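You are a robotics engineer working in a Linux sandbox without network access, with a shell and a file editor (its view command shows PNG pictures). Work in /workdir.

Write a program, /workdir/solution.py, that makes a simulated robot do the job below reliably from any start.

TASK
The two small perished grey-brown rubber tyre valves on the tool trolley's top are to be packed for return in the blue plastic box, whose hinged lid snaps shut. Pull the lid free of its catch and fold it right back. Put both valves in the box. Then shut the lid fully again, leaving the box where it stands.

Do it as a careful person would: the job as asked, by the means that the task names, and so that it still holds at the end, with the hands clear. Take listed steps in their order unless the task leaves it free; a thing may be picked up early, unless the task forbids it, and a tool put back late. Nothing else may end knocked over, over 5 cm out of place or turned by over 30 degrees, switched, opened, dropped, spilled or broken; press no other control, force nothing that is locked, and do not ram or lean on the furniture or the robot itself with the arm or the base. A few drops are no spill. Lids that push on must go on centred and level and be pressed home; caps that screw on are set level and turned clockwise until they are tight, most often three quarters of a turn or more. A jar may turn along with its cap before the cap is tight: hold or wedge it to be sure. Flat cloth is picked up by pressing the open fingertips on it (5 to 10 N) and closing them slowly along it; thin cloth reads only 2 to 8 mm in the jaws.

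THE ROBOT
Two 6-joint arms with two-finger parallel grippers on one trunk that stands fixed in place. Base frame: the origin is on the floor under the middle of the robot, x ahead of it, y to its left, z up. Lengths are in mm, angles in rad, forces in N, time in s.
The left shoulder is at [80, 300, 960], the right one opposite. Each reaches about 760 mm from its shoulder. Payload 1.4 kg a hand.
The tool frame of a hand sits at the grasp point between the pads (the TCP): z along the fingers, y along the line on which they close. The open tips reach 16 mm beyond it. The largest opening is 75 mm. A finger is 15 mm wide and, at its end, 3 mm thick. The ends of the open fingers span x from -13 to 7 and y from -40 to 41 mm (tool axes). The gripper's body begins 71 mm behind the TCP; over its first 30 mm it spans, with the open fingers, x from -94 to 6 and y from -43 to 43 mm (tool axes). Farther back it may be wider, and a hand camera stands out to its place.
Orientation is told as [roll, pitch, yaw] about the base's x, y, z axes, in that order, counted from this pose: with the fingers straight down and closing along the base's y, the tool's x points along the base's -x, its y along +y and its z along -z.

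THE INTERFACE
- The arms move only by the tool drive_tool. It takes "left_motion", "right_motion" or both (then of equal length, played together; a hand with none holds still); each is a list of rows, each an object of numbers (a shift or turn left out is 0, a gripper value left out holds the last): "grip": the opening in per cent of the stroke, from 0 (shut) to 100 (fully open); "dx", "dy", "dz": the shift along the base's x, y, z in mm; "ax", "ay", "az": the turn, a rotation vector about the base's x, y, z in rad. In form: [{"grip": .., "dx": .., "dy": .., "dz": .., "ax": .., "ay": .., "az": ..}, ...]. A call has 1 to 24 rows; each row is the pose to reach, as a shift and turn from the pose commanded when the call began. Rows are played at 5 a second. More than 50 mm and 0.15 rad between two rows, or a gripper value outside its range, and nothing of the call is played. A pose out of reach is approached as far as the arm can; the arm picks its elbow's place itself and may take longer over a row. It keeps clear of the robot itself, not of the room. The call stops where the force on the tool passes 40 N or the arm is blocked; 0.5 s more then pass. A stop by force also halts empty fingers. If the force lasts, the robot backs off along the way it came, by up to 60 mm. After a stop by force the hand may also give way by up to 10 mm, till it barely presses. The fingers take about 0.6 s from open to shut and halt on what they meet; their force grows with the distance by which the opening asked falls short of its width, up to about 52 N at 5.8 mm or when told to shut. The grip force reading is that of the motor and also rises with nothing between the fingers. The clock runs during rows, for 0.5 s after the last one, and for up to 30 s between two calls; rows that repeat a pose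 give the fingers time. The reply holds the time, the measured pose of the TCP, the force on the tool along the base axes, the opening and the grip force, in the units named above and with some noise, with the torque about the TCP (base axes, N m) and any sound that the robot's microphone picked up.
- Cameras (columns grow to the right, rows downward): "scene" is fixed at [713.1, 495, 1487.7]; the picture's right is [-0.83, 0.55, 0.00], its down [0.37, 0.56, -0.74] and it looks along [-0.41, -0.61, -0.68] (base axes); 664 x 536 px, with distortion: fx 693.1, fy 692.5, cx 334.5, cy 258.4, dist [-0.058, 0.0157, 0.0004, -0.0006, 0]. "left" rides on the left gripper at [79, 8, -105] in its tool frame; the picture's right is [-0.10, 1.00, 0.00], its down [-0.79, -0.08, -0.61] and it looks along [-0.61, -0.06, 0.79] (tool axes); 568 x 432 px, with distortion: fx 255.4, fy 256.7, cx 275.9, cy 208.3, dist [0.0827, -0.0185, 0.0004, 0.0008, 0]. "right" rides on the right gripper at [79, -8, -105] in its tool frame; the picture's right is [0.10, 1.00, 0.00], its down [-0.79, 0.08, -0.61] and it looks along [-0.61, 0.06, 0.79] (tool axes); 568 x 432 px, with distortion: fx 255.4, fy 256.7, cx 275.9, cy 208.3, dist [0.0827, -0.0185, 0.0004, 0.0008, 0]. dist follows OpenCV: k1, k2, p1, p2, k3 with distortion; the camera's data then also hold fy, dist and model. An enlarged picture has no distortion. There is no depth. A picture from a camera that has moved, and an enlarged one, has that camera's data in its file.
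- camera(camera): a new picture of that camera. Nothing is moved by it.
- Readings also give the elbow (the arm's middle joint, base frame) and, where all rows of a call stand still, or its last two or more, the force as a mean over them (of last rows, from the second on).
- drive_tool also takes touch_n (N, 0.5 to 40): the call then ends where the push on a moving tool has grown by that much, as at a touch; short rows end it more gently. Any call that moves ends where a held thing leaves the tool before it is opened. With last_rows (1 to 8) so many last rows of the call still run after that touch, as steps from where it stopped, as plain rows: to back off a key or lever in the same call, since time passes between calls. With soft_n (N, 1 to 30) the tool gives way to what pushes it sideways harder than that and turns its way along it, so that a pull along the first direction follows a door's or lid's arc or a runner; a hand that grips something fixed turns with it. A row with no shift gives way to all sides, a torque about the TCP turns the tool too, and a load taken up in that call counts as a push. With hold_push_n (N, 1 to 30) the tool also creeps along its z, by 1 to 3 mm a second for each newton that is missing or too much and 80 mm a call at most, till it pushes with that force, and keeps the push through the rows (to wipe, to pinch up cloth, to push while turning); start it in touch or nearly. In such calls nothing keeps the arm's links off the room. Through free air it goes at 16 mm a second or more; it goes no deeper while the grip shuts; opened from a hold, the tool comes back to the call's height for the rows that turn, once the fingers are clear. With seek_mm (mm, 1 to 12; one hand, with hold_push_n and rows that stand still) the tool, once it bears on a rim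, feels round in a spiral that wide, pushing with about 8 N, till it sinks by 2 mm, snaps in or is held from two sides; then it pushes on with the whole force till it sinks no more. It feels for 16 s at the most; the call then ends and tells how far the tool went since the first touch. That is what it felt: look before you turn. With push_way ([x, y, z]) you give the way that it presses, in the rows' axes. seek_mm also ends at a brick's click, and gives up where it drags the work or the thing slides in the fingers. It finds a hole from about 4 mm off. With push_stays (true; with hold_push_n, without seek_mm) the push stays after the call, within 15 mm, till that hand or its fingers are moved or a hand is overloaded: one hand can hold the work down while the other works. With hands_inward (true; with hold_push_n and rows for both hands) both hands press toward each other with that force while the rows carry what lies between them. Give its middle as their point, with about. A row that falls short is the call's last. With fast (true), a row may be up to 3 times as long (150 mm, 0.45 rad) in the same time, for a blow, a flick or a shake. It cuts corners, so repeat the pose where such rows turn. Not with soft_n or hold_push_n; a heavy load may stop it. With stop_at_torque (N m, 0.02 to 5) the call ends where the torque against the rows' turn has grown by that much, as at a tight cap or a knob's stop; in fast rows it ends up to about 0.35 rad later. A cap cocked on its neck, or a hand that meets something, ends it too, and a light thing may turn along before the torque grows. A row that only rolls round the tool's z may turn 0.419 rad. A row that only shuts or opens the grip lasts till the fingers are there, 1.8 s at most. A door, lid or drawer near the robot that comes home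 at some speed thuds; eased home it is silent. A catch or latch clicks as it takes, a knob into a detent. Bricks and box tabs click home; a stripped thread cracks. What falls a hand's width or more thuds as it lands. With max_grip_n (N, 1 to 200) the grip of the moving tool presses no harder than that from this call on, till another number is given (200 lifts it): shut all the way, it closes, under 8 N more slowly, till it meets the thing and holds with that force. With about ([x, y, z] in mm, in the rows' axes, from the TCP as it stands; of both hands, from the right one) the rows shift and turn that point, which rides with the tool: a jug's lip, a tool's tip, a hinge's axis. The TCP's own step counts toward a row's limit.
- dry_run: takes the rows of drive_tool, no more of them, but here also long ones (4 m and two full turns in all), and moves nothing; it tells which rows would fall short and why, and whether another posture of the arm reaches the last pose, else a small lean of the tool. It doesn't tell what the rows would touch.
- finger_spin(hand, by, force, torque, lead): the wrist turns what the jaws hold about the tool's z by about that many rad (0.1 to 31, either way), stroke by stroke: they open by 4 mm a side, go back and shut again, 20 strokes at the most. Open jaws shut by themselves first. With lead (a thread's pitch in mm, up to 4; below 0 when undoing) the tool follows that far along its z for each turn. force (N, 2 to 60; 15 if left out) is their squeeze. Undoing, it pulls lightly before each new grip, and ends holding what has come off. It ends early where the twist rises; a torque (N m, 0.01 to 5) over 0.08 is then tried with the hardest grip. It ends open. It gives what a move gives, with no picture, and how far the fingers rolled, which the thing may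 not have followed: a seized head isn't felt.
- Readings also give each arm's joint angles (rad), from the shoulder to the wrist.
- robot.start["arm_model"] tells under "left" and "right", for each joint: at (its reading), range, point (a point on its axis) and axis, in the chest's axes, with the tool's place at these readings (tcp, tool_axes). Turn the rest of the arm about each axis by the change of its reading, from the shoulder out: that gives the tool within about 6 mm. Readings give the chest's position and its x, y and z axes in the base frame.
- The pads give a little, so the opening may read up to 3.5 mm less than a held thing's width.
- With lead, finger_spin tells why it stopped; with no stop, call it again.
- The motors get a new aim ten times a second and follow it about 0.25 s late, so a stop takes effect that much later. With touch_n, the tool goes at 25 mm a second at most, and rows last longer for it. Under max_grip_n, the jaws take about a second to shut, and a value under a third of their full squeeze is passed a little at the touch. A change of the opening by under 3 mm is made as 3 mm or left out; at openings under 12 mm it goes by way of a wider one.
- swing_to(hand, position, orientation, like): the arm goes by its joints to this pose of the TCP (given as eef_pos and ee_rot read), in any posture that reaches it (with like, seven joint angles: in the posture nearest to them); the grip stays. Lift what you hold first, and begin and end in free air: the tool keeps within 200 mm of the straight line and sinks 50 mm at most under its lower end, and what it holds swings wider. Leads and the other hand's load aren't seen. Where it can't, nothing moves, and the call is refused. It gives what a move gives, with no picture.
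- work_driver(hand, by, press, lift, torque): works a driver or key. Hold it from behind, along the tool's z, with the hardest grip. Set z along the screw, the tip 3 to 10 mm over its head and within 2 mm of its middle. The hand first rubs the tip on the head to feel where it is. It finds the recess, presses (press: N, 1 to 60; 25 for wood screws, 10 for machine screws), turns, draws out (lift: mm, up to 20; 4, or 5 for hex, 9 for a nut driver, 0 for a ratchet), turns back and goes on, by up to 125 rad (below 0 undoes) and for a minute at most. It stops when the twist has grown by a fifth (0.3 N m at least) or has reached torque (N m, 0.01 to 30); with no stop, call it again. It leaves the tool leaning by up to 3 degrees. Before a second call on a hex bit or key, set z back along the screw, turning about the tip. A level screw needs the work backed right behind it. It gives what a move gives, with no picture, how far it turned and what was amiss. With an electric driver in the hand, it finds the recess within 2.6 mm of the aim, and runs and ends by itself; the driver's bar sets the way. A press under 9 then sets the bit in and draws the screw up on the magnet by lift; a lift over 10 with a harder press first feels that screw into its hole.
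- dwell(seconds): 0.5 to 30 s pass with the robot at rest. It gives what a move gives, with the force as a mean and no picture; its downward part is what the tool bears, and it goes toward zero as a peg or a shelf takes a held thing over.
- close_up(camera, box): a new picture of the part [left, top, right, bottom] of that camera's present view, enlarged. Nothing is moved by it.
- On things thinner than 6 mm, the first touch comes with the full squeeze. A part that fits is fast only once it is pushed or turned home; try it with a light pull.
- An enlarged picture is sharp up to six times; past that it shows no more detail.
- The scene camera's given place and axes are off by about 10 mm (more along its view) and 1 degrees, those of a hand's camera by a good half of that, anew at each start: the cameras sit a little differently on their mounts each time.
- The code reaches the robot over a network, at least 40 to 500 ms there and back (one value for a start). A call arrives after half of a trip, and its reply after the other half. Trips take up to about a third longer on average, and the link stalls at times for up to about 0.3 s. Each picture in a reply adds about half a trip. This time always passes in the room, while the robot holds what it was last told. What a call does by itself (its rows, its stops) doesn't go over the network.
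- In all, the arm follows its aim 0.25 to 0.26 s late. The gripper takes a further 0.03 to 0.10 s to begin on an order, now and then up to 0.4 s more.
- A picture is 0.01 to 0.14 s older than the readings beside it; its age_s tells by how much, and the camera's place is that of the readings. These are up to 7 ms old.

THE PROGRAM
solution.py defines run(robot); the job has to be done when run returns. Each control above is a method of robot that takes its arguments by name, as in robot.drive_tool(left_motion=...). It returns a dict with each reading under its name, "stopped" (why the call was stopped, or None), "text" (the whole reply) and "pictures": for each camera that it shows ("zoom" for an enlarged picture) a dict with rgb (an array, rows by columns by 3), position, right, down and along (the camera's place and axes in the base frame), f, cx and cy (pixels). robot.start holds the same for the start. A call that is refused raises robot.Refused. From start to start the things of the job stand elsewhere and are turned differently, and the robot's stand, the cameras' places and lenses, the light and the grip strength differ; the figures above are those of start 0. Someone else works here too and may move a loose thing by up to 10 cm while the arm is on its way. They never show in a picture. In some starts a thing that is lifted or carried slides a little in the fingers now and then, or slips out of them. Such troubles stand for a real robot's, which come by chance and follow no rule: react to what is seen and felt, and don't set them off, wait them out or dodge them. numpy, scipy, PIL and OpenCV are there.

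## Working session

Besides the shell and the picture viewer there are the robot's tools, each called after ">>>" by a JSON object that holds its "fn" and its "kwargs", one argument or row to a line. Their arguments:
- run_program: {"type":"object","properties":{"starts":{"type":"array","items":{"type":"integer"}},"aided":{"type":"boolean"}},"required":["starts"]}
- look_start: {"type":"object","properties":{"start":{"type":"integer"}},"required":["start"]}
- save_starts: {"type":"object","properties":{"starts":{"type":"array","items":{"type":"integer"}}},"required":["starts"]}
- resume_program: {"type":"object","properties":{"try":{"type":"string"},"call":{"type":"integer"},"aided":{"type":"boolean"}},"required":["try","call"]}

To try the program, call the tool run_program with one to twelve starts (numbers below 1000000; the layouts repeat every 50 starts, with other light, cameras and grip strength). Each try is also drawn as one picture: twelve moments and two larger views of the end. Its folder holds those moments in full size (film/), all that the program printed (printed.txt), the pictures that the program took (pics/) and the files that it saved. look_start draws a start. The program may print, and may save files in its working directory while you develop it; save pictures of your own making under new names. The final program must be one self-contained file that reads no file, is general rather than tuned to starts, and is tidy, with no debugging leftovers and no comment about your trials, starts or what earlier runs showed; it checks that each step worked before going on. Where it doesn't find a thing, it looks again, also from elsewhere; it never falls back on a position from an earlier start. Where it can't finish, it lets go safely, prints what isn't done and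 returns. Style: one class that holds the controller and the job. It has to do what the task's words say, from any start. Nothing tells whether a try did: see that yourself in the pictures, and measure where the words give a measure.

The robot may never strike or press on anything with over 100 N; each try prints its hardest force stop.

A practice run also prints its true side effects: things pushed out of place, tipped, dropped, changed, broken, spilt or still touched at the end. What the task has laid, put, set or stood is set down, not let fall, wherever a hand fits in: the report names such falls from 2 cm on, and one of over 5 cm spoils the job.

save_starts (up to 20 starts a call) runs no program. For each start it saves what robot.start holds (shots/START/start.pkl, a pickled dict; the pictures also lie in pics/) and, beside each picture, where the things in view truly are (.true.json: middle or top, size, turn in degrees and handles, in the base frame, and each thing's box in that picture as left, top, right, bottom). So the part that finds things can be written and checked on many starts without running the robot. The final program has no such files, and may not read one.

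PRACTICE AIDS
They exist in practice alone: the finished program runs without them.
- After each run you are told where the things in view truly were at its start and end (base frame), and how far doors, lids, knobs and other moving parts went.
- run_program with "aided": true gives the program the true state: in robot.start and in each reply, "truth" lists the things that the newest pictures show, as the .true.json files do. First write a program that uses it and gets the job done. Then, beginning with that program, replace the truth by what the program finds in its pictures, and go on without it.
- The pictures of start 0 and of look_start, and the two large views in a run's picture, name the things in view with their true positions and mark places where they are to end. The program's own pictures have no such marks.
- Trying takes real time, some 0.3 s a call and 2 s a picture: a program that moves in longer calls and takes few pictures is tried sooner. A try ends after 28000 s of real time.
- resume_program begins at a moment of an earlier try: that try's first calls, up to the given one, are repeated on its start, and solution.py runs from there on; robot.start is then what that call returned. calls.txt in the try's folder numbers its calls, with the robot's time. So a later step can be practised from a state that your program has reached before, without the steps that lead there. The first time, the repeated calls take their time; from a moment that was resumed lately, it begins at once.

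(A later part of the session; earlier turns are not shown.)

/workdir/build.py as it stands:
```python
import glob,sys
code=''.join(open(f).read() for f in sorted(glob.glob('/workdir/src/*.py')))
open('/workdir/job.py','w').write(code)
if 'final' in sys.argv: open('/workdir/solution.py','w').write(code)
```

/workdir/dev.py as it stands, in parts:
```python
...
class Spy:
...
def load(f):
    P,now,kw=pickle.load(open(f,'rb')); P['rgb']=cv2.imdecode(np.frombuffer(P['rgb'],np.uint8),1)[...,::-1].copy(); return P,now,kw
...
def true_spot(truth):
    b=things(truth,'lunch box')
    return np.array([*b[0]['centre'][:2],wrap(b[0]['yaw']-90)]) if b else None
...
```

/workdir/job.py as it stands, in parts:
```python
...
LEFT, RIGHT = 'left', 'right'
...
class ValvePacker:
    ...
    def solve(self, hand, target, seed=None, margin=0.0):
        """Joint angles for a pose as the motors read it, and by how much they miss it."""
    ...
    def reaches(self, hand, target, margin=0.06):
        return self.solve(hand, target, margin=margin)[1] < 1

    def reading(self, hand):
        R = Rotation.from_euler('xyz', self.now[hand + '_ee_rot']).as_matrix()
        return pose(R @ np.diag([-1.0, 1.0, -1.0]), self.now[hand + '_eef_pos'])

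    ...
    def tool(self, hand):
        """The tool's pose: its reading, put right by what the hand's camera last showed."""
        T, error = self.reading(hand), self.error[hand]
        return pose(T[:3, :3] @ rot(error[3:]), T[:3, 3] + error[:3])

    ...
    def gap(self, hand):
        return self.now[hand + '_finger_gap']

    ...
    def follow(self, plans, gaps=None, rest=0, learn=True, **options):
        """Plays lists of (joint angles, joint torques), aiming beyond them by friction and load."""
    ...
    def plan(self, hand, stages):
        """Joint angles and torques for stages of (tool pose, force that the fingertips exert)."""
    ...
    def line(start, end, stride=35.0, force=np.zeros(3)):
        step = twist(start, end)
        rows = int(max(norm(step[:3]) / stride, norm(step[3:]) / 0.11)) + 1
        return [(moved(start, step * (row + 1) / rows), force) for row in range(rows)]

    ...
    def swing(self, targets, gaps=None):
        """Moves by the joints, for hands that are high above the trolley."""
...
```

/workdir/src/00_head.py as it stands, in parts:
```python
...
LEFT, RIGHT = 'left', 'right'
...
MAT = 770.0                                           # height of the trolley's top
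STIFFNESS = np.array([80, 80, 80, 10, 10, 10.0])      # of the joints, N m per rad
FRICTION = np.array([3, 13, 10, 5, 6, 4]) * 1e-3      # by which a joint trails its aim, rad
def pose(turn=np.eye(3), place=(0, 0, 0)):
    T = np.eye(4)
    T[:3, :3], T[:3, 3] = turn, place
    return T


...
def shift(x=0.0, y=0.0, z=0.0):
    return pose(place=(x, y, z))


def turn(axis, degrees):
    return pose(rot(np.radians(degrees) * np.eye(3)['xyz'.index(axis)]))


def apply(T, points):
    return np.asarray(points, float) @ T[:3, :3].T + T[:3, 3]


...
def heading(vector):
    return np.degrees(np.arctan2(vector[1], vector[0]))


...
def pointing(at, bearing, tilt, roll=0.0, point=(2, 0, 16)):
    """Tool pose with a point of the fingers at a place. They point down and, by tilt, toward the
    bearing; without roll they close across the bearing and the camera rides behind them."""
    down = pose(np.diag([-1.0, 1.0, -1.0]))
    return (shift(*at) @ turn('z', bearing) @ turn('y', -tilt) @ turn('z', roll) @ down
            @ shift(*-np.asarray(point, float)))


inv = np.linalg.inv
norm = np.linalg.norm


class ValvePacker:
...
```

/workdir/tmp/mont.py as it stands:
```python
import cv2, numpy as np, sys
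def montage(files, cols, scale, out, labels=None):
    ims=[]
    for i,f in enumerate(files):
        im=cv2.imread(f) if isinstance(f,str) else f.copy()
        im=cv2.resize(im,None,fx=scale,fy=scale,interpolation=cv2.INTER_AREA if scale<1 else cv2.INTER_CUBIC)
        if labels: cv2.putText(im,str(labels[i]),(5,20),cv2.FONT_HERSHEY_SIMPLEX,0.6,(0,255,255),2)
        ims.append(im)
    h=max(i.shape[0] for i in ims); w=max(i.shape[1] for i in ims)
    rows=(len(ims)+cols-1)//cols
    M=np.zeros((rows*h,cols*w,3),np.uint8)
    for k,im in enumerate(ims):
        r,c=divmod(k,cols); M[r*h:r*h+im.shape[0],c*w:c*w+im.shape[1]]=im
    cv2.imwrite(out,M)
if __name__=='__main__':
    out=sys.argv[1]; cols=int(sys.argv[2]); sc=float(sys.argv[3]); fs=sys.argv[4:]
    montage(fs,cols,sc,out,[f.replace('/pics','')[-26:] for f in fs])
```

>>> {"fn": "run_program", "kwargs": {
  "starts": [100,102,103,105,109,110,113,116,122,129],
  "aided": true
}}

```text
start 100: the program ran to its end; ended at 21 s after 20 calls; force stops 0; side effects: none; picture: runs/037_start100/film.png
truly, at the start (base frame, mm): lunch box lid middle [470.0, 136.0, 837.0], turned to -0.0 degrees (shut 0.0, open 105.0); perished snap-in valve middle [523.0, -150.0, 779.0], turned -133.0 degrees; perished snap-in valve middle [523.0, -199.0, 779.0], turned -172.0 degrees; leak finder bottle middle [520.0, -295.0, 865.0], turned -110.0 degrees; lunch box middle [470.0, 139.0, 791.0], turned 2.0 degrees; paste brush middle [643.0, -123.0, 778.0], turned -98.0 degrees; fire hose nozzle middle [670.0, -515.0, 975.0], turned -90.0 degrees; sockets drawer middle [488.0, -5.0, 676.0], slid to 0.0 (shut 0.0, open 349.0); spanners drawer middle [488.0, -5.0, 601.0], slid to 0.0 (shut 0.0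, open 349.0)
truly, at the end (base frame, mm): lunch box lid middle [470.0, 136.0, 837.0], turned to -0.0 degrees (shut 0.0, open 105.0); perished snap-in valve middle [523.0, -150.0, 779.0], turned -133.0 degrees; perished snap-in valve middle [523.0, -199.0, 779.0], turned -172.0 degrees; lunch box middle [470.0, 139.0, 791.0], turned 2.0 degrees; leak finder bottle middle [520.0, -295.0, 865.0], turned -110.0 degrees; long tyre lever middle [740.0, -5.0, 777.0], turned -88.0 degrees
truly, parts that move: lunch box lid turns from 0 (shut) to 105 (open) degrees: -0 at the start, -0 to -0 on the way, -0 at the end; sockets drawer slides from 0 (shut) to 349 (open) mm: 0 at the start, 0 to 0 on the way, 0 at the end; spanners drawer slides from 0 (shut) to 349 (open) mm: 0 at the start, 0 to 0 on the way, 0 at the end; valves drawer slides from 0 (shut) to 349 (open) mm: 0 at the start, 0 to 0 on the way, 0 at the end

start 102: the program ran to its end; ended at 26 s after 20 calls; force stops 0; side effects: none; picture: runs/037_start102/film.png
truly, at the start (base frame, mm): lunch box lid middle [492.0, 168.0, 837.0], turned to -0.0 degrees (shut 0.0, open 105.0); perished snap-in valve middle [473.0, -150.0, 779.0], turned -133.0 degrees; perished snap-in valve middle [473.0, -199.0, 779.0], turned -172.0 degrees; leak finder bottle middle [470.0, -295.0, 865.0], turned -110.0 degrees; lunch box middle [491.0, 165.0, 791.0], turned 161.0 degrees; paste brush middle [593.0, -123.0, 778.0], turned -98.0 degrees; sockets drawer middle [438.0, -5.0, 676.0], slid to 0.0 (shut 0.0, open 349.0); spanners drawer middle [438.0, -5.0, 601.0], slid to 0.0 (shut 0.0, open 349.0); long tyre lever middle [690.0, -5.0, 777.0], turned -88.0 degrees
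truly, at the end (base frame, mm): lunch box lid middle [492.0, 168.0, 837.0], turned to -0.0 degrees (shut 0.0, open 105.0); perished snap-in valve middle [473.0, -150.0, 779.0], turned -133.0 degrees; perished snap-in valve middle [473.0, -199.0, 779.0], turned -172.0 degrees; leak finder bottle middle [470.0, -295.0, 865.0], turned -110.0 degrees; lunch box middle [491.0, 165.0, 791.0], turned 161.0 degrees; long tyre lever middle [690.0, -5.0, 777.0], turned -88.0 degrees; paste brush middle [593.0, -123.0, 778.0], turned -98.0 degrees
truly, parts that move: lunch box lid turns from 0 (shut) to 105 (open) degrees: -0 at the start, -0 to -0 on the way, -0 at the end; sockets drawer slides from 0 (shut) to 349 (open) mm: 0 at the start, 0 to 0 on the way, 0 at the end; spanners drawer slides from 0 (shut) to 349 (open) mm: 0 at the start, 0 to 0 on the way, 0 at the end; found parts drawer slides from 0 (shut) to 120 (open) mm: 0 at the start, 0 to 0 on the way, 0 at the end; green air seal drawer slides from 0 (shut) to 120 (open) mm: -0 at the start, -0 to -0 on the way, -0 at the end; valves drawer slides from 0 (shut) to 349 (open) mm: 0 at the start, 0 to 0 on the way, 0 at the end

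start 103: the program ran to its end; ended at 24 s after 20 calls; force stops 0; side effects: none; picture: runs/037_start103/film.png
truly, at the start (base frame, mm): lunch box lid middle [461.0, 204.0, 837.0], turned to -0.0 degrees (shut 0.0, open 105.0); perished snap-in valve middle [523.0, -100.0, 779.0], turned -133.0 degrees; perished snap-in valve middle [523.0, -149.0, 779.0], turned -172.0 degrees; leak finder bottle middle [520.0, -245.0, 865.0], turned -110.0 degrees; lunch box middle [459.0, 206.0, 791.0], turned 53.0 degrees; paste brush middle [643.0, -73.0, 778.0], turned -98.0 degrees; sockets drawer middle [488.0, 45.0, 676.0], slid to 0.0 (shut 0.0, open 349.0); spanners drawer middle [488.0, 45.0, 601.0], slid to 0.0 (shut 0.0, open 349.0); long tyre lever middle [740.0, 45.0, 777.0], turned -88.0 degrees
truly, at the end (base frame, mm): lunch box lid middle [461.0, 204.0, 837.0], turned to -0.0 degrees (shut 0.0, open 105.0); perished snap-in valve middle [523.0, -100.0, 779.0], turned -133.0 degrees; perished snap-in valve middle [523.0, -149.0, 779.0], turned -172.0 degrees; leak finder bottle middle [520.0, -245.0, 865.0], turned -110.0 degrees; lunch box middle [459.0, 206.0, 791.0], turned 53.0 degrees; long tyre lever middle [740.0, 45.0, 777.0], turned -88.0 degrees; paste brush middle [643.0, -73.0, 778.0], turned -98.0 degrees; sockets drawer middle [488.0, 45.0, 676.0], slid to 0.0 (shut 0.0, open 349.0)
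truly, parts that move: lunch box lid turns from 0 (shut) to 105 (open) degrees: -0 at the start, -0 to -0 on the way, -0 at the end; sockets drawer slides from 0 (shut) to 349 (open) mm: 0 at the start, 0 to 0 on the way, 0 at the end; spanners drawer slides from 0 (shut) to 349 (open) mm: 0 at the start, 0 to 0 on the way, 0 at the end; fire hose door turns from 0 (shut) to 70 (open) degrees: 0 at the start, 0 to 0 on the way, 0 at the end; valves drawer slides from 0 (shut) to 349 (open) mm: 0 at the start, 0 to 0 on the way, 0 at the end
   !! call 2 None ['right hand out of reach, approached as far as the arm can: row 7 (row 7: joint 4 at its end (1 is at the shoulder); short by 12.0 mm and 0.035 rad)']

start 105: the program ran to its end; ended at 22 s after 20 calls; force stops 0; side effects: none; picture: runs/037_start105/film.png
truly, at the start (base frame, mm): lunch box lid middle [540.0, 117.0, 837.0], turned to -0.0 degrees (shut 0.0, open 105.0); perished snap-in valve middle [573.0, -100.0, 779.0], turned -133.0 degrees; perished snap-in valve middle [573.0, -149.0, 779.0], turned -172.0 degrees; leak finder bottle middle [570.0, -245.0, 865.0], turned -110.0 degrees; lunch box middle [543.0, 117.0, 791.0], turned -87.0 degrees; sockets drawer middle [538.0, 45.0, 676.0], slid to 0.0 (shut 0.0, open 349.0); paste brush middle [693.0, -73.0, 778.0], turned -98.0 degrees; spanners drawer middle [538.0, 45.0, 601.0], slid to 0.0 (shut 0.0, open 349.0)
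truly, at the end (base frame, mm): lunch box lid middle [540.0, 117.0, 837.0], turned to -0.0 degrees (shut 0.0, open 105.0); perished snap-in valve middle [573.0, -100.0, 779.0], turned -133.0 degrees; perished snap-in valve middle [573.0, -149.0, 779.0], turned -172.0 degrees; lunch box middle [543.0, 117.0, 791.0], turned -87.0 degrees; leak finder bottle middle [570.0, -245.0, 865.0], turned -110.0 degrees; paste brush middle [693.0, -73.0, 778.0], turned -98.0 degrees; sockets drawer middle [538.0, 45.0, 676.0], slid to 0.0 (shut 0.0, open 349.0); long tyre lever middle [790.0, 45.0, 777.0], turned -88.0 degrees
truly, parts that move: lunch box lid turns from 0 (shut) to 105 (open) degrees: -0 at the start, -0 to -0 on the way, -0 at the end; sockets drawer slides from 0 (shut) to 349 (open) mm: 0 at the start, 0 to 0 on the way, 0 at the end; spanners drawer slides from 0 (shut) to 349 (open) mm: 0 at the start, 0 to 0 on the way, 0 at the end; valves drawer slides from 0 (shut) to 349 (open) mm: 0 at the start, 0 to 0 on the way, 0 at the end

start 109: the program ran to its end; ended at 26 s after 20 calls; force stops 0; side effects: none; picture: runs/037_start109/film.png
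truly, at the start (base frame, mm): lunch box lid middle [583.0, 201.0, 837.0], turned to -0.0 degrees (shut 0.0, open 105.0); perished snap-in valve middle [523.0, -100.0, 779.0], turned -133.0 degrees; perished snap-in valve middle [523.0, -149.0, 779.0], turned -172.0 degrees; leak finder bottle middle [520.0, -245.0, 865.0], turned -110.0 degrees; lunch box middle [585.0, 200.0, 791.0], turned -122.0 degrees; paste brush middle [643.0, -73.0, 778.0], turned -98.0 degrees; sockets drawer middle [488.0, 45.0, 676.0], slid to 0.0 (shut 0.0, open 349.0); spanners drawer middle [488.0, 45.0, 601.0], slid to 0.0 (shut 0.0, open 349.0); long tyre lever middle [740.0, 45.0, 777.0], turned -88.0 degrees
truly, at the end (base frame, mm): lunch box lid middle [583.0, 201.0, 837.0], turned to -0.0 degrees (shut 0.0, open 105.0); perished snap-in valve middle [523.0, -100.0, 779.0], turned -133.0 degrees; perished snap-in valve middle [523.0, -149.0, 779.0], turned -172.0 degrees; leak finder bottle middle [520.0, -245.0, 865.0], turned -110.0 degrees; lunch box middle [585.0, 200.0, 791.0], turned -122.0 degrees; long tyre lever middle [740.0, 45.0, 777.0], turned -88.0 degrees; paste brush middle [643.0, -73.0, 778.0], turned -98.0 degrees; sockets drawer middle [488.0, 45.0, 676.0], slid to 0.0 (shut 0.0, open 349.0)
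truly, parts that move: lunch box lid turns from 0 (shut) to 105 (open) degrees: -0 at the start, -0 to -0 on the way, -0 at the end; sockets drawer slides from 0 (shut) to 349 (open) mm: 0 at the start, 0 to 0 on the way, 0 at the end; spanners drawer slides from 0 (shut) to 349 (open) mm: 0 at the start, 0 to 0 on the way, 0 at the end; fire hose door turns from 0 (shut) to 70 (open) degrees: 0 at the start, 0 to 0 on the way, 0 at the end; valves drawer slides from 0 (shut) to 349 (open) mm: 0 at the start, 0 to 0 on the way, 0 at the end; green air seal drawer slides from 0 (shut) to 120 (open) mm: -0 at the start, -0 to -0 on the way, -0 at the end; purple hub ring drawer slides from 0 (shut) to 120 (open) mm: 0 at the start, 0 to 0 on the way, 0 at the end

start 110: the program ran to its end; ended at 24 s after 20 calls; force stops 0; side effects: none; picture: runs/037_start110/film.png
truly, at the start (base frame, mm): lunch box lid middle [474.0, 30.0, 837.0], turned to -0.0 degrees (shut 0.0, open 105.0); perished snap-in valve middle [573.0, -150.0, 779.0], turned -133.0 degrees; perished snap-in valve middle [573.0, -199.0, 779.0], turned -172.0 degrees; leak finder bottle middle [570.0, -295.0, 865.0], turned -110.0 degrees; lunch box middle [477.0, 30.0, 791.0], turned -91.0 degrees; paste brush middle [693.0, -123.0, 778.0], turned -98.0 degrees; sockets drawer middle [538.0, -5.0, 676.0], slid to 0.0 (shut 0.0, open 349.0); spanners drawer middle [538.0, -5.0, 601.0], slid to 0.0 (shut 0.0, open 349.0)
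truly, at the end (base frame, mm): lunch box lid middle [474.0, 30.0, 837.0], turned to -0.0 degrees (shut 0.0, open 105.0); perished snap-in valve middle [573.0, -150.0, 779.0], turned -133.0 degrees; perished snap-in valve middle [573.0, -199.0, 779.0], turned -172.0 degrees; lunch box middle [477.0, 30.0, 791.0], turned -91.0 degrees; leak finder bottle middle [570.0, -295.0, 865.0], turned -110.0 degrees; sockets drawer middle [538.0, -5.0, 676.0], slid to 0.0 (shut 0.0, open 349.0); long tyre lever middle [790.0, -5.0, 777.0], turned -88.0 degrees
truly, parts that move: lunch box lid turns from 0 (shut) to 105 (open) degrees: -0 at the start, -0 to -0 on the way, -0 at the end; sockets drawer slides from 0 (shut) to 349 (open) mm: 0 at the start, 0 to 0 on the way, 0 at the end; spanners drawer slides from 0 (shut) to 349 (open) mm: 0 at the start, 0 to 0 on the way, 0 at the end; valves drawer slides from 0 (shut) to 349 (open) mm: 0 at the start, 0 to 0 on the way, 0 at the end

start 113: the program ran to its end; ended at 21 s after 20 calls; force stops 0; side effects: none; picture: runs/037_start113/film.png
truly, at the start (base frame, mm): lunch box lid middle [401.0, 55.0, 837.0], turned to -0.0 degrees (shut 0.0, open 105.0); perished snap-in valve middle [473.0, -150.0, 779.0], turned -133.0 degrees; perished snap-in valve middle [473.0, -199.0, 779.0], turned -172.0 degrees; leak finder bottle middle [470.0, -295.0, 865.0], turned -110.0 degrees; lunch box middle [403.0, 54.0, 791.0], turned -118.0 degrees; paste brush middle [593.0, -123.0, 778.0], turned -98.0 degrees; sockets drawer middle [438.0, -5.0, 676.0], slid to 0.0 (shut 0.0, open 349.0); spanners drawer middle [438.0, -5.0, 601.0], slid to 0.0 (shut 0.0, open 349.0); long tyre lever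 middle [690.0, -5.0, 777.0], turned -88.0 degrees
truly, at the end (base frame, mm): lunch box lid middle [401.0, 55.0, 837.0], turned to -0.0 degrees (shut 0.0, open 105.0); perished snap-in valve middle [473.0, -150.0, 779.0], turned -133.0 degrees; perished snap-in valve middle [473.0, -199.0, 779.0], turned -172.0 degrees; leak finder bottle middle [470.0, -295.0, 865.0], turned -110.0 degrees; lunch box middle [403.0, 54.0, 791.0], turned -118.0 degrees; long tyre lever middle [690.0, -5.0, 777.0], turned -88.0 degrees; paste brush middle [593.0, -123.0, 778.0], turned -98.0 degrees; sockets drawer middle [438.0, -5.0, 676.0], slid to 0.0 (shut 0.0, open 349.0)
truly, parts that move: lunch box lid turns from 0 (shut) to 105 (open) degrees: -0 at the start, -0 to -0 on the way, -0 at the end; sockets drawer slides from 0 (shut) to 349 (open) mm: 0 at the start, 0 to 0 on the way, 0 at the end; spanners drawer slides from 0 (shut) to 349 (open) mm: 0 at the start, 0 to 0 on the way, 0 at the end; valves drawer slides from 0 (shut) to 349 (open) mm: 0 at the start, 0 to 0 on the way, 0 at the end

start 116: the program ran to its end; ended at 24 s after 20 calls; force stops 0; side effects: none; picture: runs/037_start116/film.png
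truly, at the start (base frame, mm): lunch box lid middle [463.0, 110.0, 837.0], turned to -0.0 degrees (shut 0.0, open 105.0); perished snap-in valve middle [473.0, -50.0, 779.0], turned -133.0 degrees; perished snap-in valve middle [473.0, -99.0, 779.0], turned -172.0 degrees; leak finder bottle middle [470.0, -195.0, 865.0], turned -110.0 degrees; lunch box middle [460.0, 110.0, 791.0], turned 95.0 degrees; sockets drawer middle [438.0, 95.0, 676.0], slid to 0.0 (shut 0.0, open 349.0); paste brush middle [593.0, -23.0, 778.0], turned -98.0 degrees; spanners drawer middle [438.0, 95.0, 601.0], slid to 0.0 (shut 0.0, open 349.0); long tyre lever middle [690.0, 95.0, 777.0], turned -88.0 degrees; fire hose door middle [551.0, -584.0, 1152.0], turned to 0.0 degrees (shut 0.0, open 70.0); valves drawer middle [431.0, 95.0, 510.0], slid to 0.0 (shut 0.0, open 349.0)
truly, at the end (base frame, mm): lunch box lid middle [463.0, 110.0, 837.0], turned to -0.0 degrees (shut 0.0, open 105.0); perished snap-in valve middle [473.0, -50.0, 779.0], turned -133.0 degrees; perished snap-in valve middle [473.0, -99.0, 779.0], turned -172.0 degrees; leak finder bottle middle [470.0, -195.0, 865.0], turned -110.0 degrees; lunch box middle [460.0, 110.0, 791.0], turned 95.0 degrees; long tyre lever middle [690.0, 95.0, 777.0], turned -88.0 degrees; paste brush middle [593.0, -23.0, 778.0], turned -98.0 degrees; fire hose door middle [551.0, -584.0, 1152.0], turned to 0.0 degrees (shut 0.0, open 70.0); sockets drawer middle [438.0, 95.0, 676.0], slid to 0.0 (shut 0.0, open 349.0)
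truly, parts that move: lunch box lid turns from 0 (shut) to 105 (open) degrees: -0 at the start, -0 to -0 on the way, -0 at the end; sockets drawer slides from 0 (shut) to 349 (open) mm: 0 at the start, 0 to 0 on the way, 0 at the end; spanners drawer slides from 0 (shut) to 349 (open) mm: 0 at the start, 0 to 0 on the way, 0 at the end; fire hose door turns from 0 (shut) to 70 (open) degrees: 0 at the start, 0 to 0 on the way, 0 at the end; valves drawer slides from 0 (shut) to 349 (open) mm: 0 at the start, 0 to 0 on the way, 0 at the end

start 122: the program ran to its end; ended at 26 s after 20 calls; force stops 0; side effects: none; picture: runs/037_start122/film.png
truly, at the start (base frame, mm): lunch box lid middle [477.0, 276.0, 837.0], turned to -0.0 degrees (shut 0.0, open 105.0); perished snap-in valve middle [473.0, -50.0, 779.0], turned -133.0 degrees; perished snap-in valve middle [473.0, -99.0, 779.0], turned -172.0 degrees; lunch box middle [479.0, 278.0, 791.0], turned -45.0 degrees; leak finder bottle middle [470.0, -195.0, 865.0], turned -110.0 degrees; sockets drawer middle [438.0, 95.0, 676.0], slid to 0.0 (shut 0.0, open 349.0); paste brush middle [593.0, -23.0, 778.0], turned -98.0 degrees; spanners drawer middle [438.0, 95.0, 601.0], slid to 0.0 (shut 0.0, open 349.0); long tyre lever middle [690.0, 95.0, 777.0], turned -88.0 degrees; fire hose door middle [551.0, -584.0, 1152.0], turned to 0.0 degrees (shut 0.0, open 70.0); valves drawer middle [431.0, 95.0, 510.0], slid to 0.0 (shut 0.0, open 349.0)
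truly, at the end (base frame, mm): lunch box lid middle [477.0, 276.0, 837.0], turned to -0.0 degrees (shut 0.0, open 105.0); perished snap-in valve middle [473.0, -50.0, 779.0], turned -133.0 degrees; perished snap-in valve middle [473.0, -99.0, 779.0], turned -172.0 degrees; leak finder bottle middle [470.0, -195.0, 865.0], turned -110.0 degrees; lunch box middle [479.0, 278.0, 791.0], turned -45.0 degrees; long tyre lever middle [690.0, 95.0, 777.0], turned -88.0 degrees; paste brush middle [593.0, -23.0, 778.0], turned -98.0 degrees; fire hose door middle [551.0, -584.0, 1152.0], turned to 0.0 degrees (shut 0.0, open 70.0); sockets drawer middle [438.0, 95.0, 676.0], slid to 0.0 (shut 0.0, open 349.0)
truly, parts that move: lunch box lid turns from 0 (shut) to 105 (open) degrees: -0 at the start, -0 to -0 on the way, -0 at the end; sockets drawer slides from 0 (shut) to 349 (open) mm: 0 at the start, 0 to 0 on the way, 0 at the end; spanners drawer slides from 0 (shut) to 349 (open) mm: 0 at the start, 0 to 0 on the way, 0 at the end; fire hose door turns from 0 (shut) to 70 (open) degrees: 0 at the start, 0 to 0 on the way, 0 at the end; valves drawer slides from 0 (shut) to 349 (open) mm: 0 at the start, 0 to 0 on the way, 0 at the end; green air seal drawer slides from 0 (shut) to 120 (open) mm: -0 at the start, -0 to -0 on the way, -0 at the end; purple hub ring drawer slides from 0 (shut) to 120 (open) mm: 0 at the start, 0 to 0 on the way, 0 at the end; old nuts drawer slides from 0 (shut) to 120 (open) mm: 0 at the start, 0 to 0 on the way, 0 at the end

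start 129: the program ran to its end; ended at 21 s after 20 calls; force stops 0; side effects: none; picture: runs/037_start129/film.png
truly, at the start (base frame, mm): lunch box lid middle [625.0, 203.0, 837.0], turned to -0.0 degrees (shut 0.0, open 105.0); perished snap-in valve middle [573.0, -100.0, 779.0], turned -133.0 degrees; perished snap-in valve middle [573.0, -149.0, 779.0], turned -172.0 degrees; leak finder bottle middle [570.0, -245.0, 865.0], turned -110.0 degrees; lunch box middle [623.0, 205.0, 791.0], turned 48.0 degrees; sockets drawer middle [538.0, 45.0, 676.0], slid to 0.0 (shut 0.0, open 349.0); paste brush middle [693.0, -73.0, 778.0], turned -98.0 degrees; spanners drawer middle [538.0, 45.0, 601.0], slid to 0.0 (shut 0.0, open 349.0)
truly, at the end (base frame, mm): lunch box lid middle [625.0, 203.0, 837.0], turned to -0.0 degrees (shut 0.0, open 105.0); perished snap-in valve middle [573.0, -100.0, 779.0], turned -133.0 degrees; perished snap-in valve middle [573.0, -149.0, 779.0], turned -172.0 degrees; lunch box middle [623.0, 205.0, 791.0], turned 48.0 degrees; leak finder bottle middle [570.0, -245.0, 865.0], turned -110.0 degrees; sockets drawer middle [538.0, 45.0, 676.0], slid to 0.0 (shut 0.0, open 349.0); paste brush middle [693.0, -73.0, 778.0], turned -98.0 degrees; long tyre lever middle [790.0, 45.0, 777.0], turned -88.0 degrees
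truly, parts that move: lunch box lid turns from 0 (shut) to 105 (open) degrees: -0 at the start, -0 to -0 on the way, -0 at the end; sockets drawer slides from 0 (shut) to 349 (open) mm: 0 at the start, 0 to 0 on the way, 0 at the end; spanners drawer slides from 0 (shut) to 349 (open) mm: 0 at the start, 0 to 0 on the way, 0 at the end; found parts drawer slides from 0 (shut) to 120 (open) mm: 0 at the start, 0 to 0 on the way, 0 at the end; green air seal drawer slides from 0 (shut) to 120 (open) mm: -0 at the start, -0 to -0 on the way, -0 at the end; valves drawer slides from 0 (shut) to 349 (open) mm: 0 at the start, 0 to 0 on the way, 0 at the end
```

```bash
cd /workdir && python tmp/mont.py tmp/m.png 4 0.8 $(for s in 100 103 109 113; do ls runs/037_start$s/pics/*_left.png | sed -n 2p;  ls runs/037_start$s/pics/*_right.png | sed -n 2p; ls runs/037_start$s/pics/*_left.png | sed -n 3,4p; done)
```

```text
(no output)
```

View /workdir/tmp/m.png

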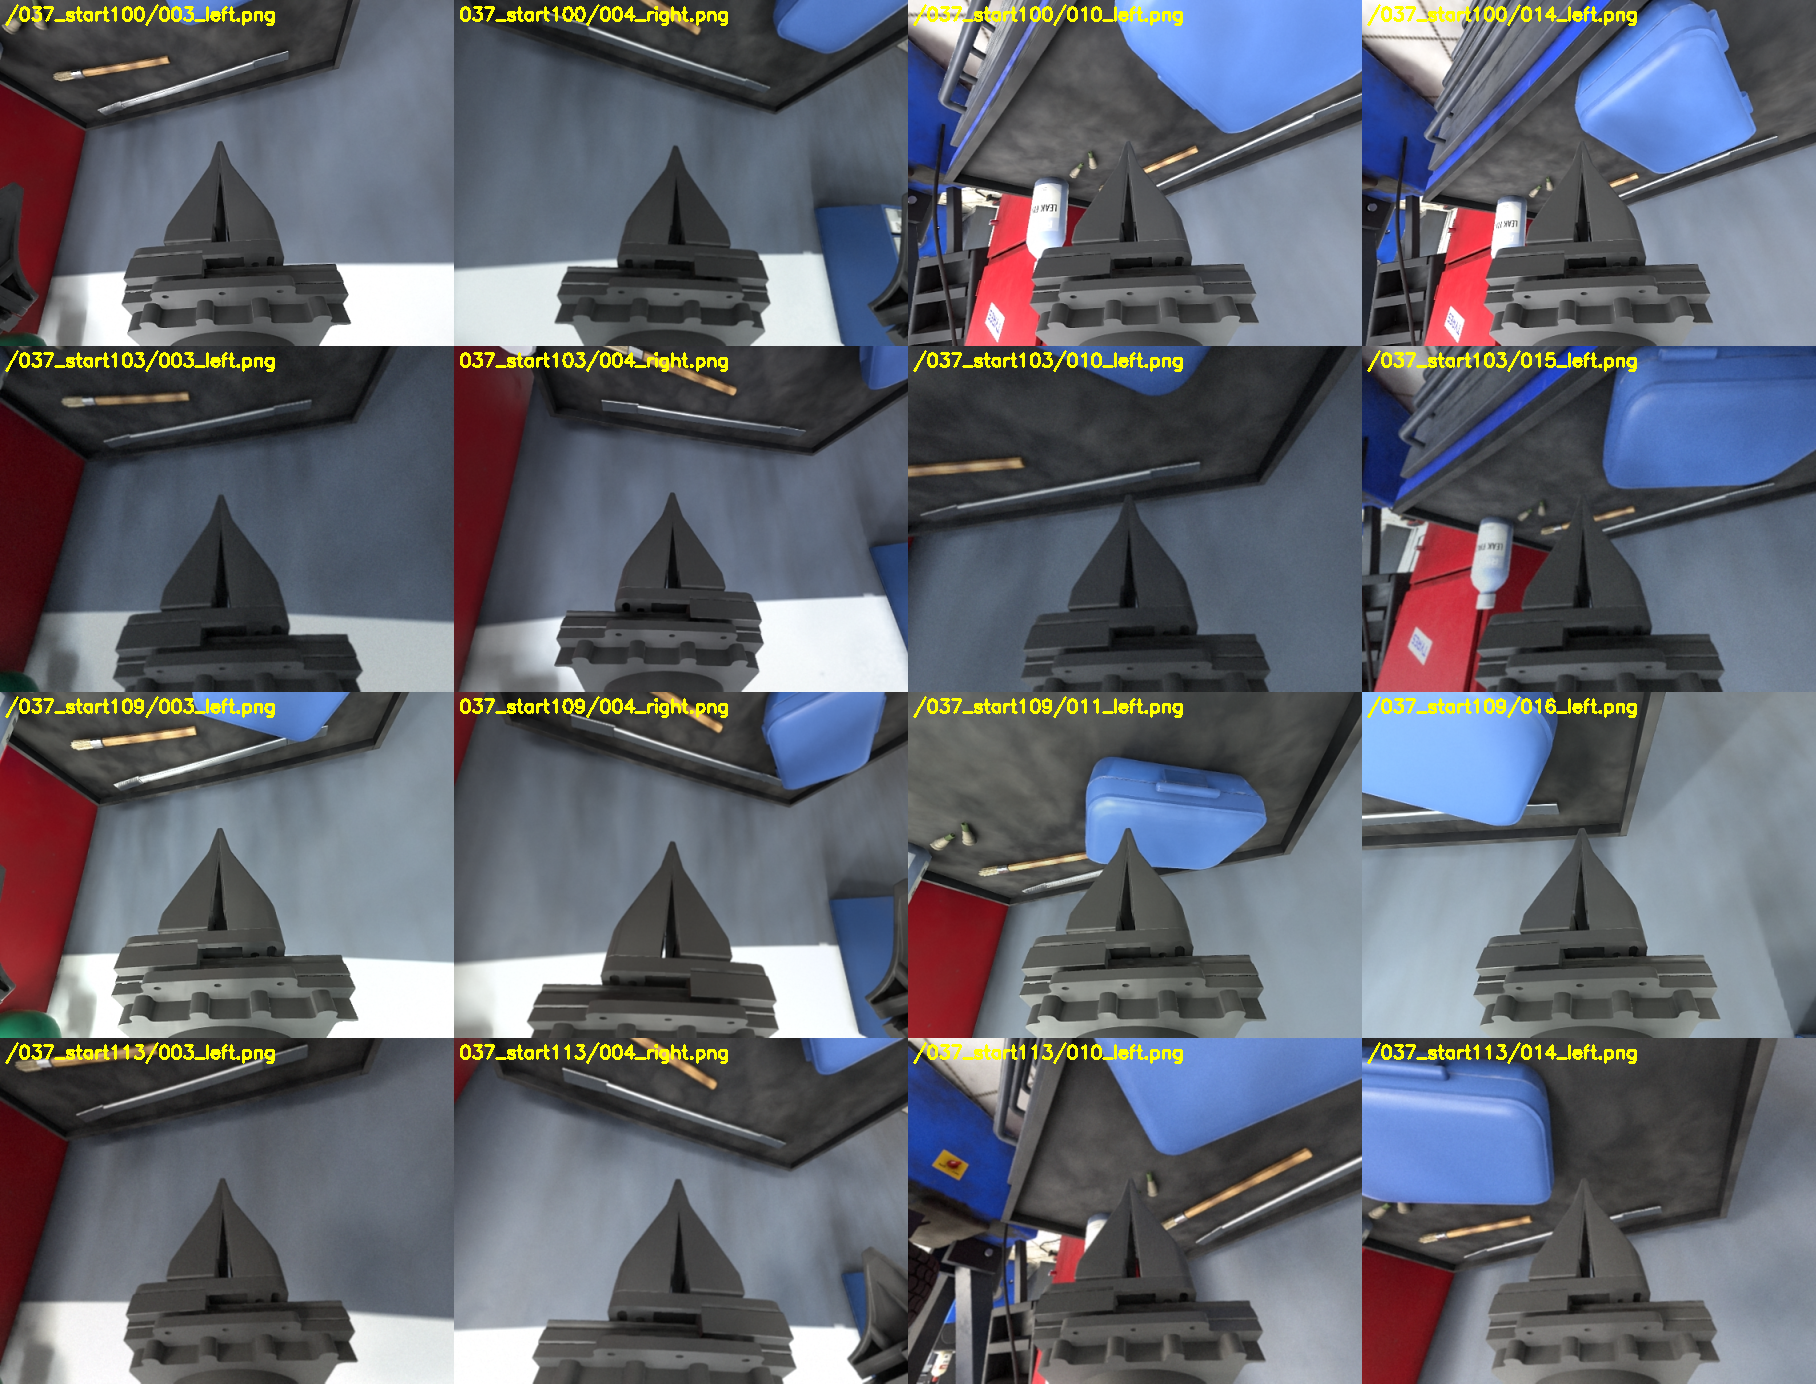

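```bash
cd /workdir && cat > tmp/off.py <<'E'
import sys; sys.path.insert(0,'/workdir')
from dev import *
class Fake:
    Refused=RuntimeError
    def __init__(s,n=0): s.start=pickle.load(open(f'/workdir/shots/{n}/start.pkl','rb'))
E
python - <<'E'
import sys; sys.path.insert(0,'/workdir/tmp')
from off import *
s=ValvePacker(Fake())
print('min tilt by z (rows) and radius (cols)'); R=range(200,700,50); print('    ',*['%4d'%r for r in R])
for z in range(780,1120,40):
    row=[]
    for r in R:
        ok=[t for t in range(-30,91,3) if s.reaches(LEFT,pointing((60+r,300,z),0,t),0.04)]
        row.append('%4d'%ok[0] if ok else '   -')
    print('%4d'%z,*row)
E
```

```text
min tilt by z (rows) and radius (cols)
      200  250  300  350  400  450  500  550  600  650
 780  -30  -30  -30  -24  -15   -6    6   15   27   39
 820  -30  -30  -30  -21  -12   -3    6   18   27   39
 860  -30  -30  -24  -18   -9    0    9   21   30   42
 900  -30  -24  -18  -12   -3    3   12   24   33   45
 940  -21  -15  -12   -6    0    9   18   27   36   48
 980   -9   -6   -3    3    6   15   21   30   42   51
1020    6    3    6    9   15   18   27   36   45   54
1060   15   15   15   18   21   27   33   42   51   60
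1100   27   24   24   24   27   33   39   48   54   63
```

```bash
cd /workdir && python - <<'E'
p='src/00_head.py'; s=open(p).read()
s=s.replace('''inv = np.linalg.inv
norm = np.linalg.norm
''','''def block(xs, ys, zs):
    return np.array([(x, y, z) for x in xs for y in ys for z in zs], float)


def outline(inset, z, steps=6):
    """The box's rounded outline at a height, drawn in by inset."""
    angles = np.concatenate([np.linspace(0, np.pi / 2, steps) + k * np.pi / 2 for k in range(4)])
    middles = np.repeat([(42.3, 77.9), (-42.3, 77.9), (-42.3, -77.9), (42.3, -77.9)], steps, axis=0)
    return np.c_[middles + max(27.1 - inset, 4) * np.c_[np.cos(angles), np.sin(angles)], np.full(4 * steps, z)]


def rod(x, z, radius, ys):
    angles = np.arange(10) * np.pi / 5
    return np.array([(x + radius * np.cos(a), y, z + radius * np.sin(a)) for a in angles for y in ys])


def box_parts(lid=0.0):
    """Corner points of the box's convex parts, with the lid open by an angle."""
    swung = shift(*HINGE) @ turn('y', -lid) @ shift(*-HINGE)
    base = np.vstack([outline(*ring) for ring in ((9.8, 0), (6.3, 3.6), (0, 43))])
    cover = np.vstack([outline(*ring) for ring in ((0, 44.5), (2.7, 67.1), (4.3, 68.2), (9.4, 72.1), (25.1, 73.8))])
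    tab = np.vstack([rod(71.8, 50, 3.5, (-33.5, 33.5)), block((62, 71.8), (-34.5, 34.5), (47, 53))])
    return [base, apply(swung, cover), apply(swung, tab), block((60, 71.9), (-23.9, 23.9), (22.3, 42)),
            rod(-70.3, 44, 4, (38.4, 77.8)), rod(-70.3, 44, 4, (-77.8, -38.4))]


inv = np.linalg.inv
norm = np.linalg.norm
''').replace('''STIFFNESS =''','''HINGE = np.array([-71.0, 0.0, 44.0])                  # in the box frame
STIFFNESS =''')
open(p,'w').write(s)
E
cat > src/20_sight.py <<'E'
    # ------------------------------------------------------------------ pictures

    def picture(self, camera, zoom=None):
        if zoom is None:
            shot = self.robot.camera(camera=camera)['pictures'][camera]
        else:
            shot = self.robot.close_up(camera=camera, box=[int(edge) for edge in zoom])['pictures']['zoom']
        return self.view_from(camera, shot)

    def view_from(self, camera, shot):
        axes = Rotation.from_matrix(np.c_[shot['right'], shot['down'], shot['along']]).as_matrix()
        view = dict(camera=camera, rgb=shot['rgb'], pose=pose(axes, shot['position']),
                    K=np.array([[shot['f'], 0, shot['cx']], [0, shot.get('fy', shot['f']), shot['cy']], [0, 0, 1]]),
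                    dist=np.array(shot.get('dist', np.zeros(5)), float))
        view['hidden'] = np.zeros(shot['rgb'].shape[:2], bool)
        if camera in self.arm:
            view['mount'] = inv(self.reading(camera)) @ view['pose']
            view['pose'] = self.tool(camera) @ view['mount']
            half = self.gap(camera) / 2
            finger = np.vstack([block((-4, 7), (half, half + 3), (16,)), block((-80, 7), (half, half + 30), (-58,))])
            pieces = (finger, finger * [1, -1, 1], block((-94, 9), (-60, 60), (-90, -56)))
            hand = self.cover(view, [apply(self.tool(camera), piece) for piece in pieces])
            view['hidden'] = ndimage.distance_transform_edt(~hand) < 0.045 * shot['f']
        return view

    @staticmethod
    def project(view, points):
        local = apply(inv(view['pose']), np.reshape(points, (-1, 3)))
        plane = local[:, :2] / np.maximum(local[:, 2:], 5)
        k1, k2, _, _, k3 = view['dist']
        square = np.minimum((plane ** 2).sum(1, keepdims=True), 2.0)
        plane = plane * (1 + k1 * square + k2 * square ** 2 + k3 * square ** 3)
        return plane * np.diag(view['K'])[:2] + view['K'][:2, 2]

    @staticmethod
    def unproject(view, pixels):
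        return cv2.undistortPoints(np.asarray(pixels, float).reshape(-1, 1, 2), view['K'], view['dist'])[:, 0]

    def on_plane(self, view, pixels, height):
        """Where the rays of pixels meet a level plane at a height over the mat."""
        plane = self.unproject(view, pixels)
        rays = np.c_[plane, np.ones(len(plane))] @ view['pose'][:3, :3].T
        eye = view['pose'][:3, 3]
        return eye + rays * (MAT + height - eye[2]) / np.minimum(rays[:, 2:], -0.02)

    def cover(self, view, parts):
        """The pixels that convex parts cover."""
        mask = np.zeros(view['rgb'].shape[:2], np.uint8)
        for part in parts:
            cv2.fillConvexPoly(mask, cv2.convexHull(self.project(view, part).clip(-9e3, 9e3).astype(np.int32)), 1)
        return mask > 0

    def sample(self, view, points, image):
        """An image's values at the pixels of points, NaN where these are not in view."""
        u, v = self.project(view, points).T
        seen = ndimage.map_coordinates(view['hidden'], [v, u], order=0, cval=True) == 0
        values = ndimage.map_coordinates(image.astype(np.float32), [v, u], order=1)
        return np.where(seen, values, np.nan).reshape(np.shape(points)[:-1])

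    @staticmethod
    def blue(view):
        """The pixels that have the box's colour, and how blue each pixel is."""
        red, green, blue = cv2.GaussianBlur(view['rgb'].astype(np.float32), (0, 0), 0.7).transpose(2, 0, 1)
        strength = blue - red
        mask = (strength > 22) & (green > 0.3 * blue) & ((blue > 1.65 * red) | ((blue > 200) & (strength > 55)))
        return ndimage.binary_opening(mask, np.ones((3, 3))), strength

    def box_edge(self, view, expected):
        """The blue patches within the expected pixels, and the points of their outline."""
        mask, strength = self.blue(view)
        labels, count = ndimage.label(mask)
        inside = ndimage.mean(expected, labels, np.arange(count + 1)) > 0.3
        mask &= (inside & (np.bincount(labels.ravel()) > 30))[labels]
        mask = ndimage.binary_fill_holes(cv2.morphologyEx(mask.astype(np.uint8), cv2.MORPH_CLOSE, np.ones((5, 5))))
        clear = ndimage.binary_erosion(~view['hidden'], iterations=3)
        points, across = [np.zeros((0, 2))], np.arange(-3, 3.01, 0.25)
        for contour in cv2.findContours(mask.astype(np.uint8), cv2.RETR_EXTERNAL, cv2.CHAIN_APPROX_NONE)[0]:
            pixels = contour[:, 0]
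            smooth = ndimage.gaussian_filter1d(pixels.astype(float), 1.5, axis=0, mode='wrap')
            normals = (np.roll(smooth, -1, 0) - np.roll(smooth, 1, 0))[:, ::-1] * [1, -1]
            normals /= norm(normals, axis=1)[:, None] + 1e-9
            probes = smooth[:, None] + normals[:, None] * across[:, None]
            profile = ndimage.map_coordinates(strength, [probes[..., 1], probes[..., 0]], order=1, mode='nearest')
            weights = abs(np.gradient(profile, axis=1)) ** 3 + 1e-9
            exact = smooth + normals * (weights @ across / weights.sum(1))[:, None]
            points.append(exact[clear[pixels[:, 1], pixels[:, 0]]][::2])
        return mask, np.vstack(points)

    @staticmethod
    def match(edge, parts, box_to_camera):
        """For each outline point, the nearest place on the model's outline and the normal there."""
        best = np.full(len(edge), np.inf)
        places, normals = np.zeros((len(edge), 3)), np.zeros((len(edge), 2))
        for part in parts:
            local = apply(box_to_camera, part)
            depth = np.maximum(local[:, 2], 5)
            plane = local[:, :2] / depth[:, None]
            a = cv2.convexHull(plane.astype(np.float32), returnPoints=False).ravel()
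            b = np.roll(a, -1)
            sides = plane[b] - plane[a]
            outward = sides[:, ::-1] * [1, -1] / (norm(sides, axis=1)[:, None] + 1e-12)
            beyond = edge @ outward.T - (plane[a] * outward).sum(1)
            k, distance = beyond.argmax(1), beyond.max(1)
            t = (((edge - plane[a[k]]) * sides[k]).sum(1) / ((sides[k] ** 2).sum(1) + 1e-12)).clip(0, 1)
            t = t * depth[a[k]] / (t * depth[a[k]] + (1 - t) * depth[b[k]])
            nearer = distance < best
            best[nearer], normals[nearer] = distance[nearer], outward[k[nearer]]
            places[nearer] = (part[a[k]] + t[:, None] * (part[b[k]] - part[a[k]]))[nearer]
        return places, normals

    def fit(self, view, edge, model, spread, lid=0.0):
        """Finds the parameters with which model(parameters), the box's pose in the camera's frame,
        explains the outline points. spread is their covariance beforehand; returns them, their
        covariance after this view and each point's miss in pixels."""
        edge, parts, focal = self.unproject(view, edge), box_parts(lid), view['K'][0, 0]
        x, prior = np.zeros(len(spread)), inv(spread)
        for scale in np.r_[np.geomspace(20, 0.6, 18), [0.6] * 8]:
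            places, normals = self.match(edge, parts, model(x))

            def misses(parameters):
                local = apply(model(parameters), places)
                return ((edge - local[:, :2] / np.maximum(local[:, 2:], 5)) * normals).sum(1) * focal

            miss = misses(x)
            J = np.array([misses(x + step) - miss for step in 1e-4 * np.eye(len(x))]).T / 1e-4
            weights = 1 / (1 + (miss / scale) ** 2) / (3 * scale) ** 2
            information = J.T @ (J * weights[:, None]) + prior
            x = x - np.linalg.solve(information, J.T @ (weights * miss) + prior @ x)
        return x, inv(information), miss

E
python build.py && cat >> tmp/off.py <<'E'
import glob,json,os,time
def start_of(d):
    """robot.start stand-in for a run folder"""
    n=int(d.split('start')[-1])%50; return Fake(n)
def scene_of(f):
    d=os.path.dirname(f); s=ValvePacker(start_of(d)); P,now,kw=load(f); s.now.update(now)
    return s,s.view_from(kw['camera'],P),now
def draw(s,view,B,edge=None,lid=0,k=1):
    im=cv2.resize(view['rgb'][...,::-1],None,fx=k,fy=k,interpolation=cv2.INTER_CUBIC)
    for p in box_parts(lid):
        u=s.project(view,apply(B,p)); h=cv2.convexHull(np.clip((u+.5)*k*16-8,-1e5,1e5).astype(np.int32)); cv2.polylines(im,[h],True,(0,255,255),1,cv2.LINE_AA,4)
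    for u in edge if edge is not None else []: cv2.circle(im,tuple(np.round((u+.5)*k-.5).astype(int).tolist()),0,(0,0,255),-1)
    return im
def sheet(ims,cols,path='/workdir/tmp/m.png',scale=1):
    h=max(i.shape[0] for i in ims); w=max(i.shape[1] for i in ims); rows=-(-len(ims)//cols); M=np.zeros((rows*h,cols*w,3),np.uint8)
    for k,i in enumerate(ims): M[k//cols*h:k//cols*h+i.shape[0],k%cols*w:k%cols*w+i.shape[1]]=i if i.ndim==3 else i[...,None]
    cv2.imwrite(path,cv2.resize(M,None,fx=scale,fy=scale,interpolation=cv2.INTER_AREA))
def label(im,t): im=np.ascontiguousarray(im); cv2.putText(im,str(t),(4,20),0,0.6,(0,255,0),2); return im
E
cat > solution.py <<'E'
import sys; sys.path.insert(0,'/workdir')
from dev import *
def view_pose(s,hand,target,distance,roll,tilt0=0,turned=0):
    rad=np.array(target)[:2]-s.arm[hand]['points'][0,:2]; ray=np.array([-np.sin(rad_(18)),0,np.cos(rad_(18))])
    for tilt in range(tilt0,80,4):
        T=pointing(target,heading(rad)+turned,tilt,roll,np.array([79,0,-105])+distance*ray)
        if T[2,3]>MAT+135 and s.reaches(hand,T,.08): return T
rad_=np.radians
def run(robot):
    r=Spy(robot); s=ValvePacker(r); spot=true_spot(r.truth); c=(*spot[:2],MAT+40)
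    s.follow({h:s.plan(h,s.line(s.tool(h),pointing((320,y,1000),0,8))) for h,y in((LEFT,300),(RIGHT,-300))},{LEFT:0,RIGHT:0})
    for d,roll,t0,tu in[(380,0,0,0),(290,0,0,0),(330,50,0,0),(330,95,0,0),(330,45,28,25),(330,0,32,0),(330,-45,28,-25),(330,-95,0,0),(330,-50,0,0),(380,0,0,0)]:
        T=view_pose(s,LEFT,c,d,roll,t0,tu)
        if T is not None: s.swing({LEFT:T}); r.camera(camera='left')
    s.swing({LEFT:pointing((300,380,1000),15,8)}); s.swing({RIGHT:pointing((300,-100,1000),40,8)})
    for d,roll,t0,tu in[(380,0,0,0),(330,-50,0,0),(330,-95,0,0),(330,-90,44,25),(330,0,40,0),(330,60,0,0)]:
        T=view_pose(s,RIGHT,c,d,roll,t0,tu)
        if T is not None: s.swing({RIGHT:T}); r.camera(camera='right')
E
```

```text
(no output)
```

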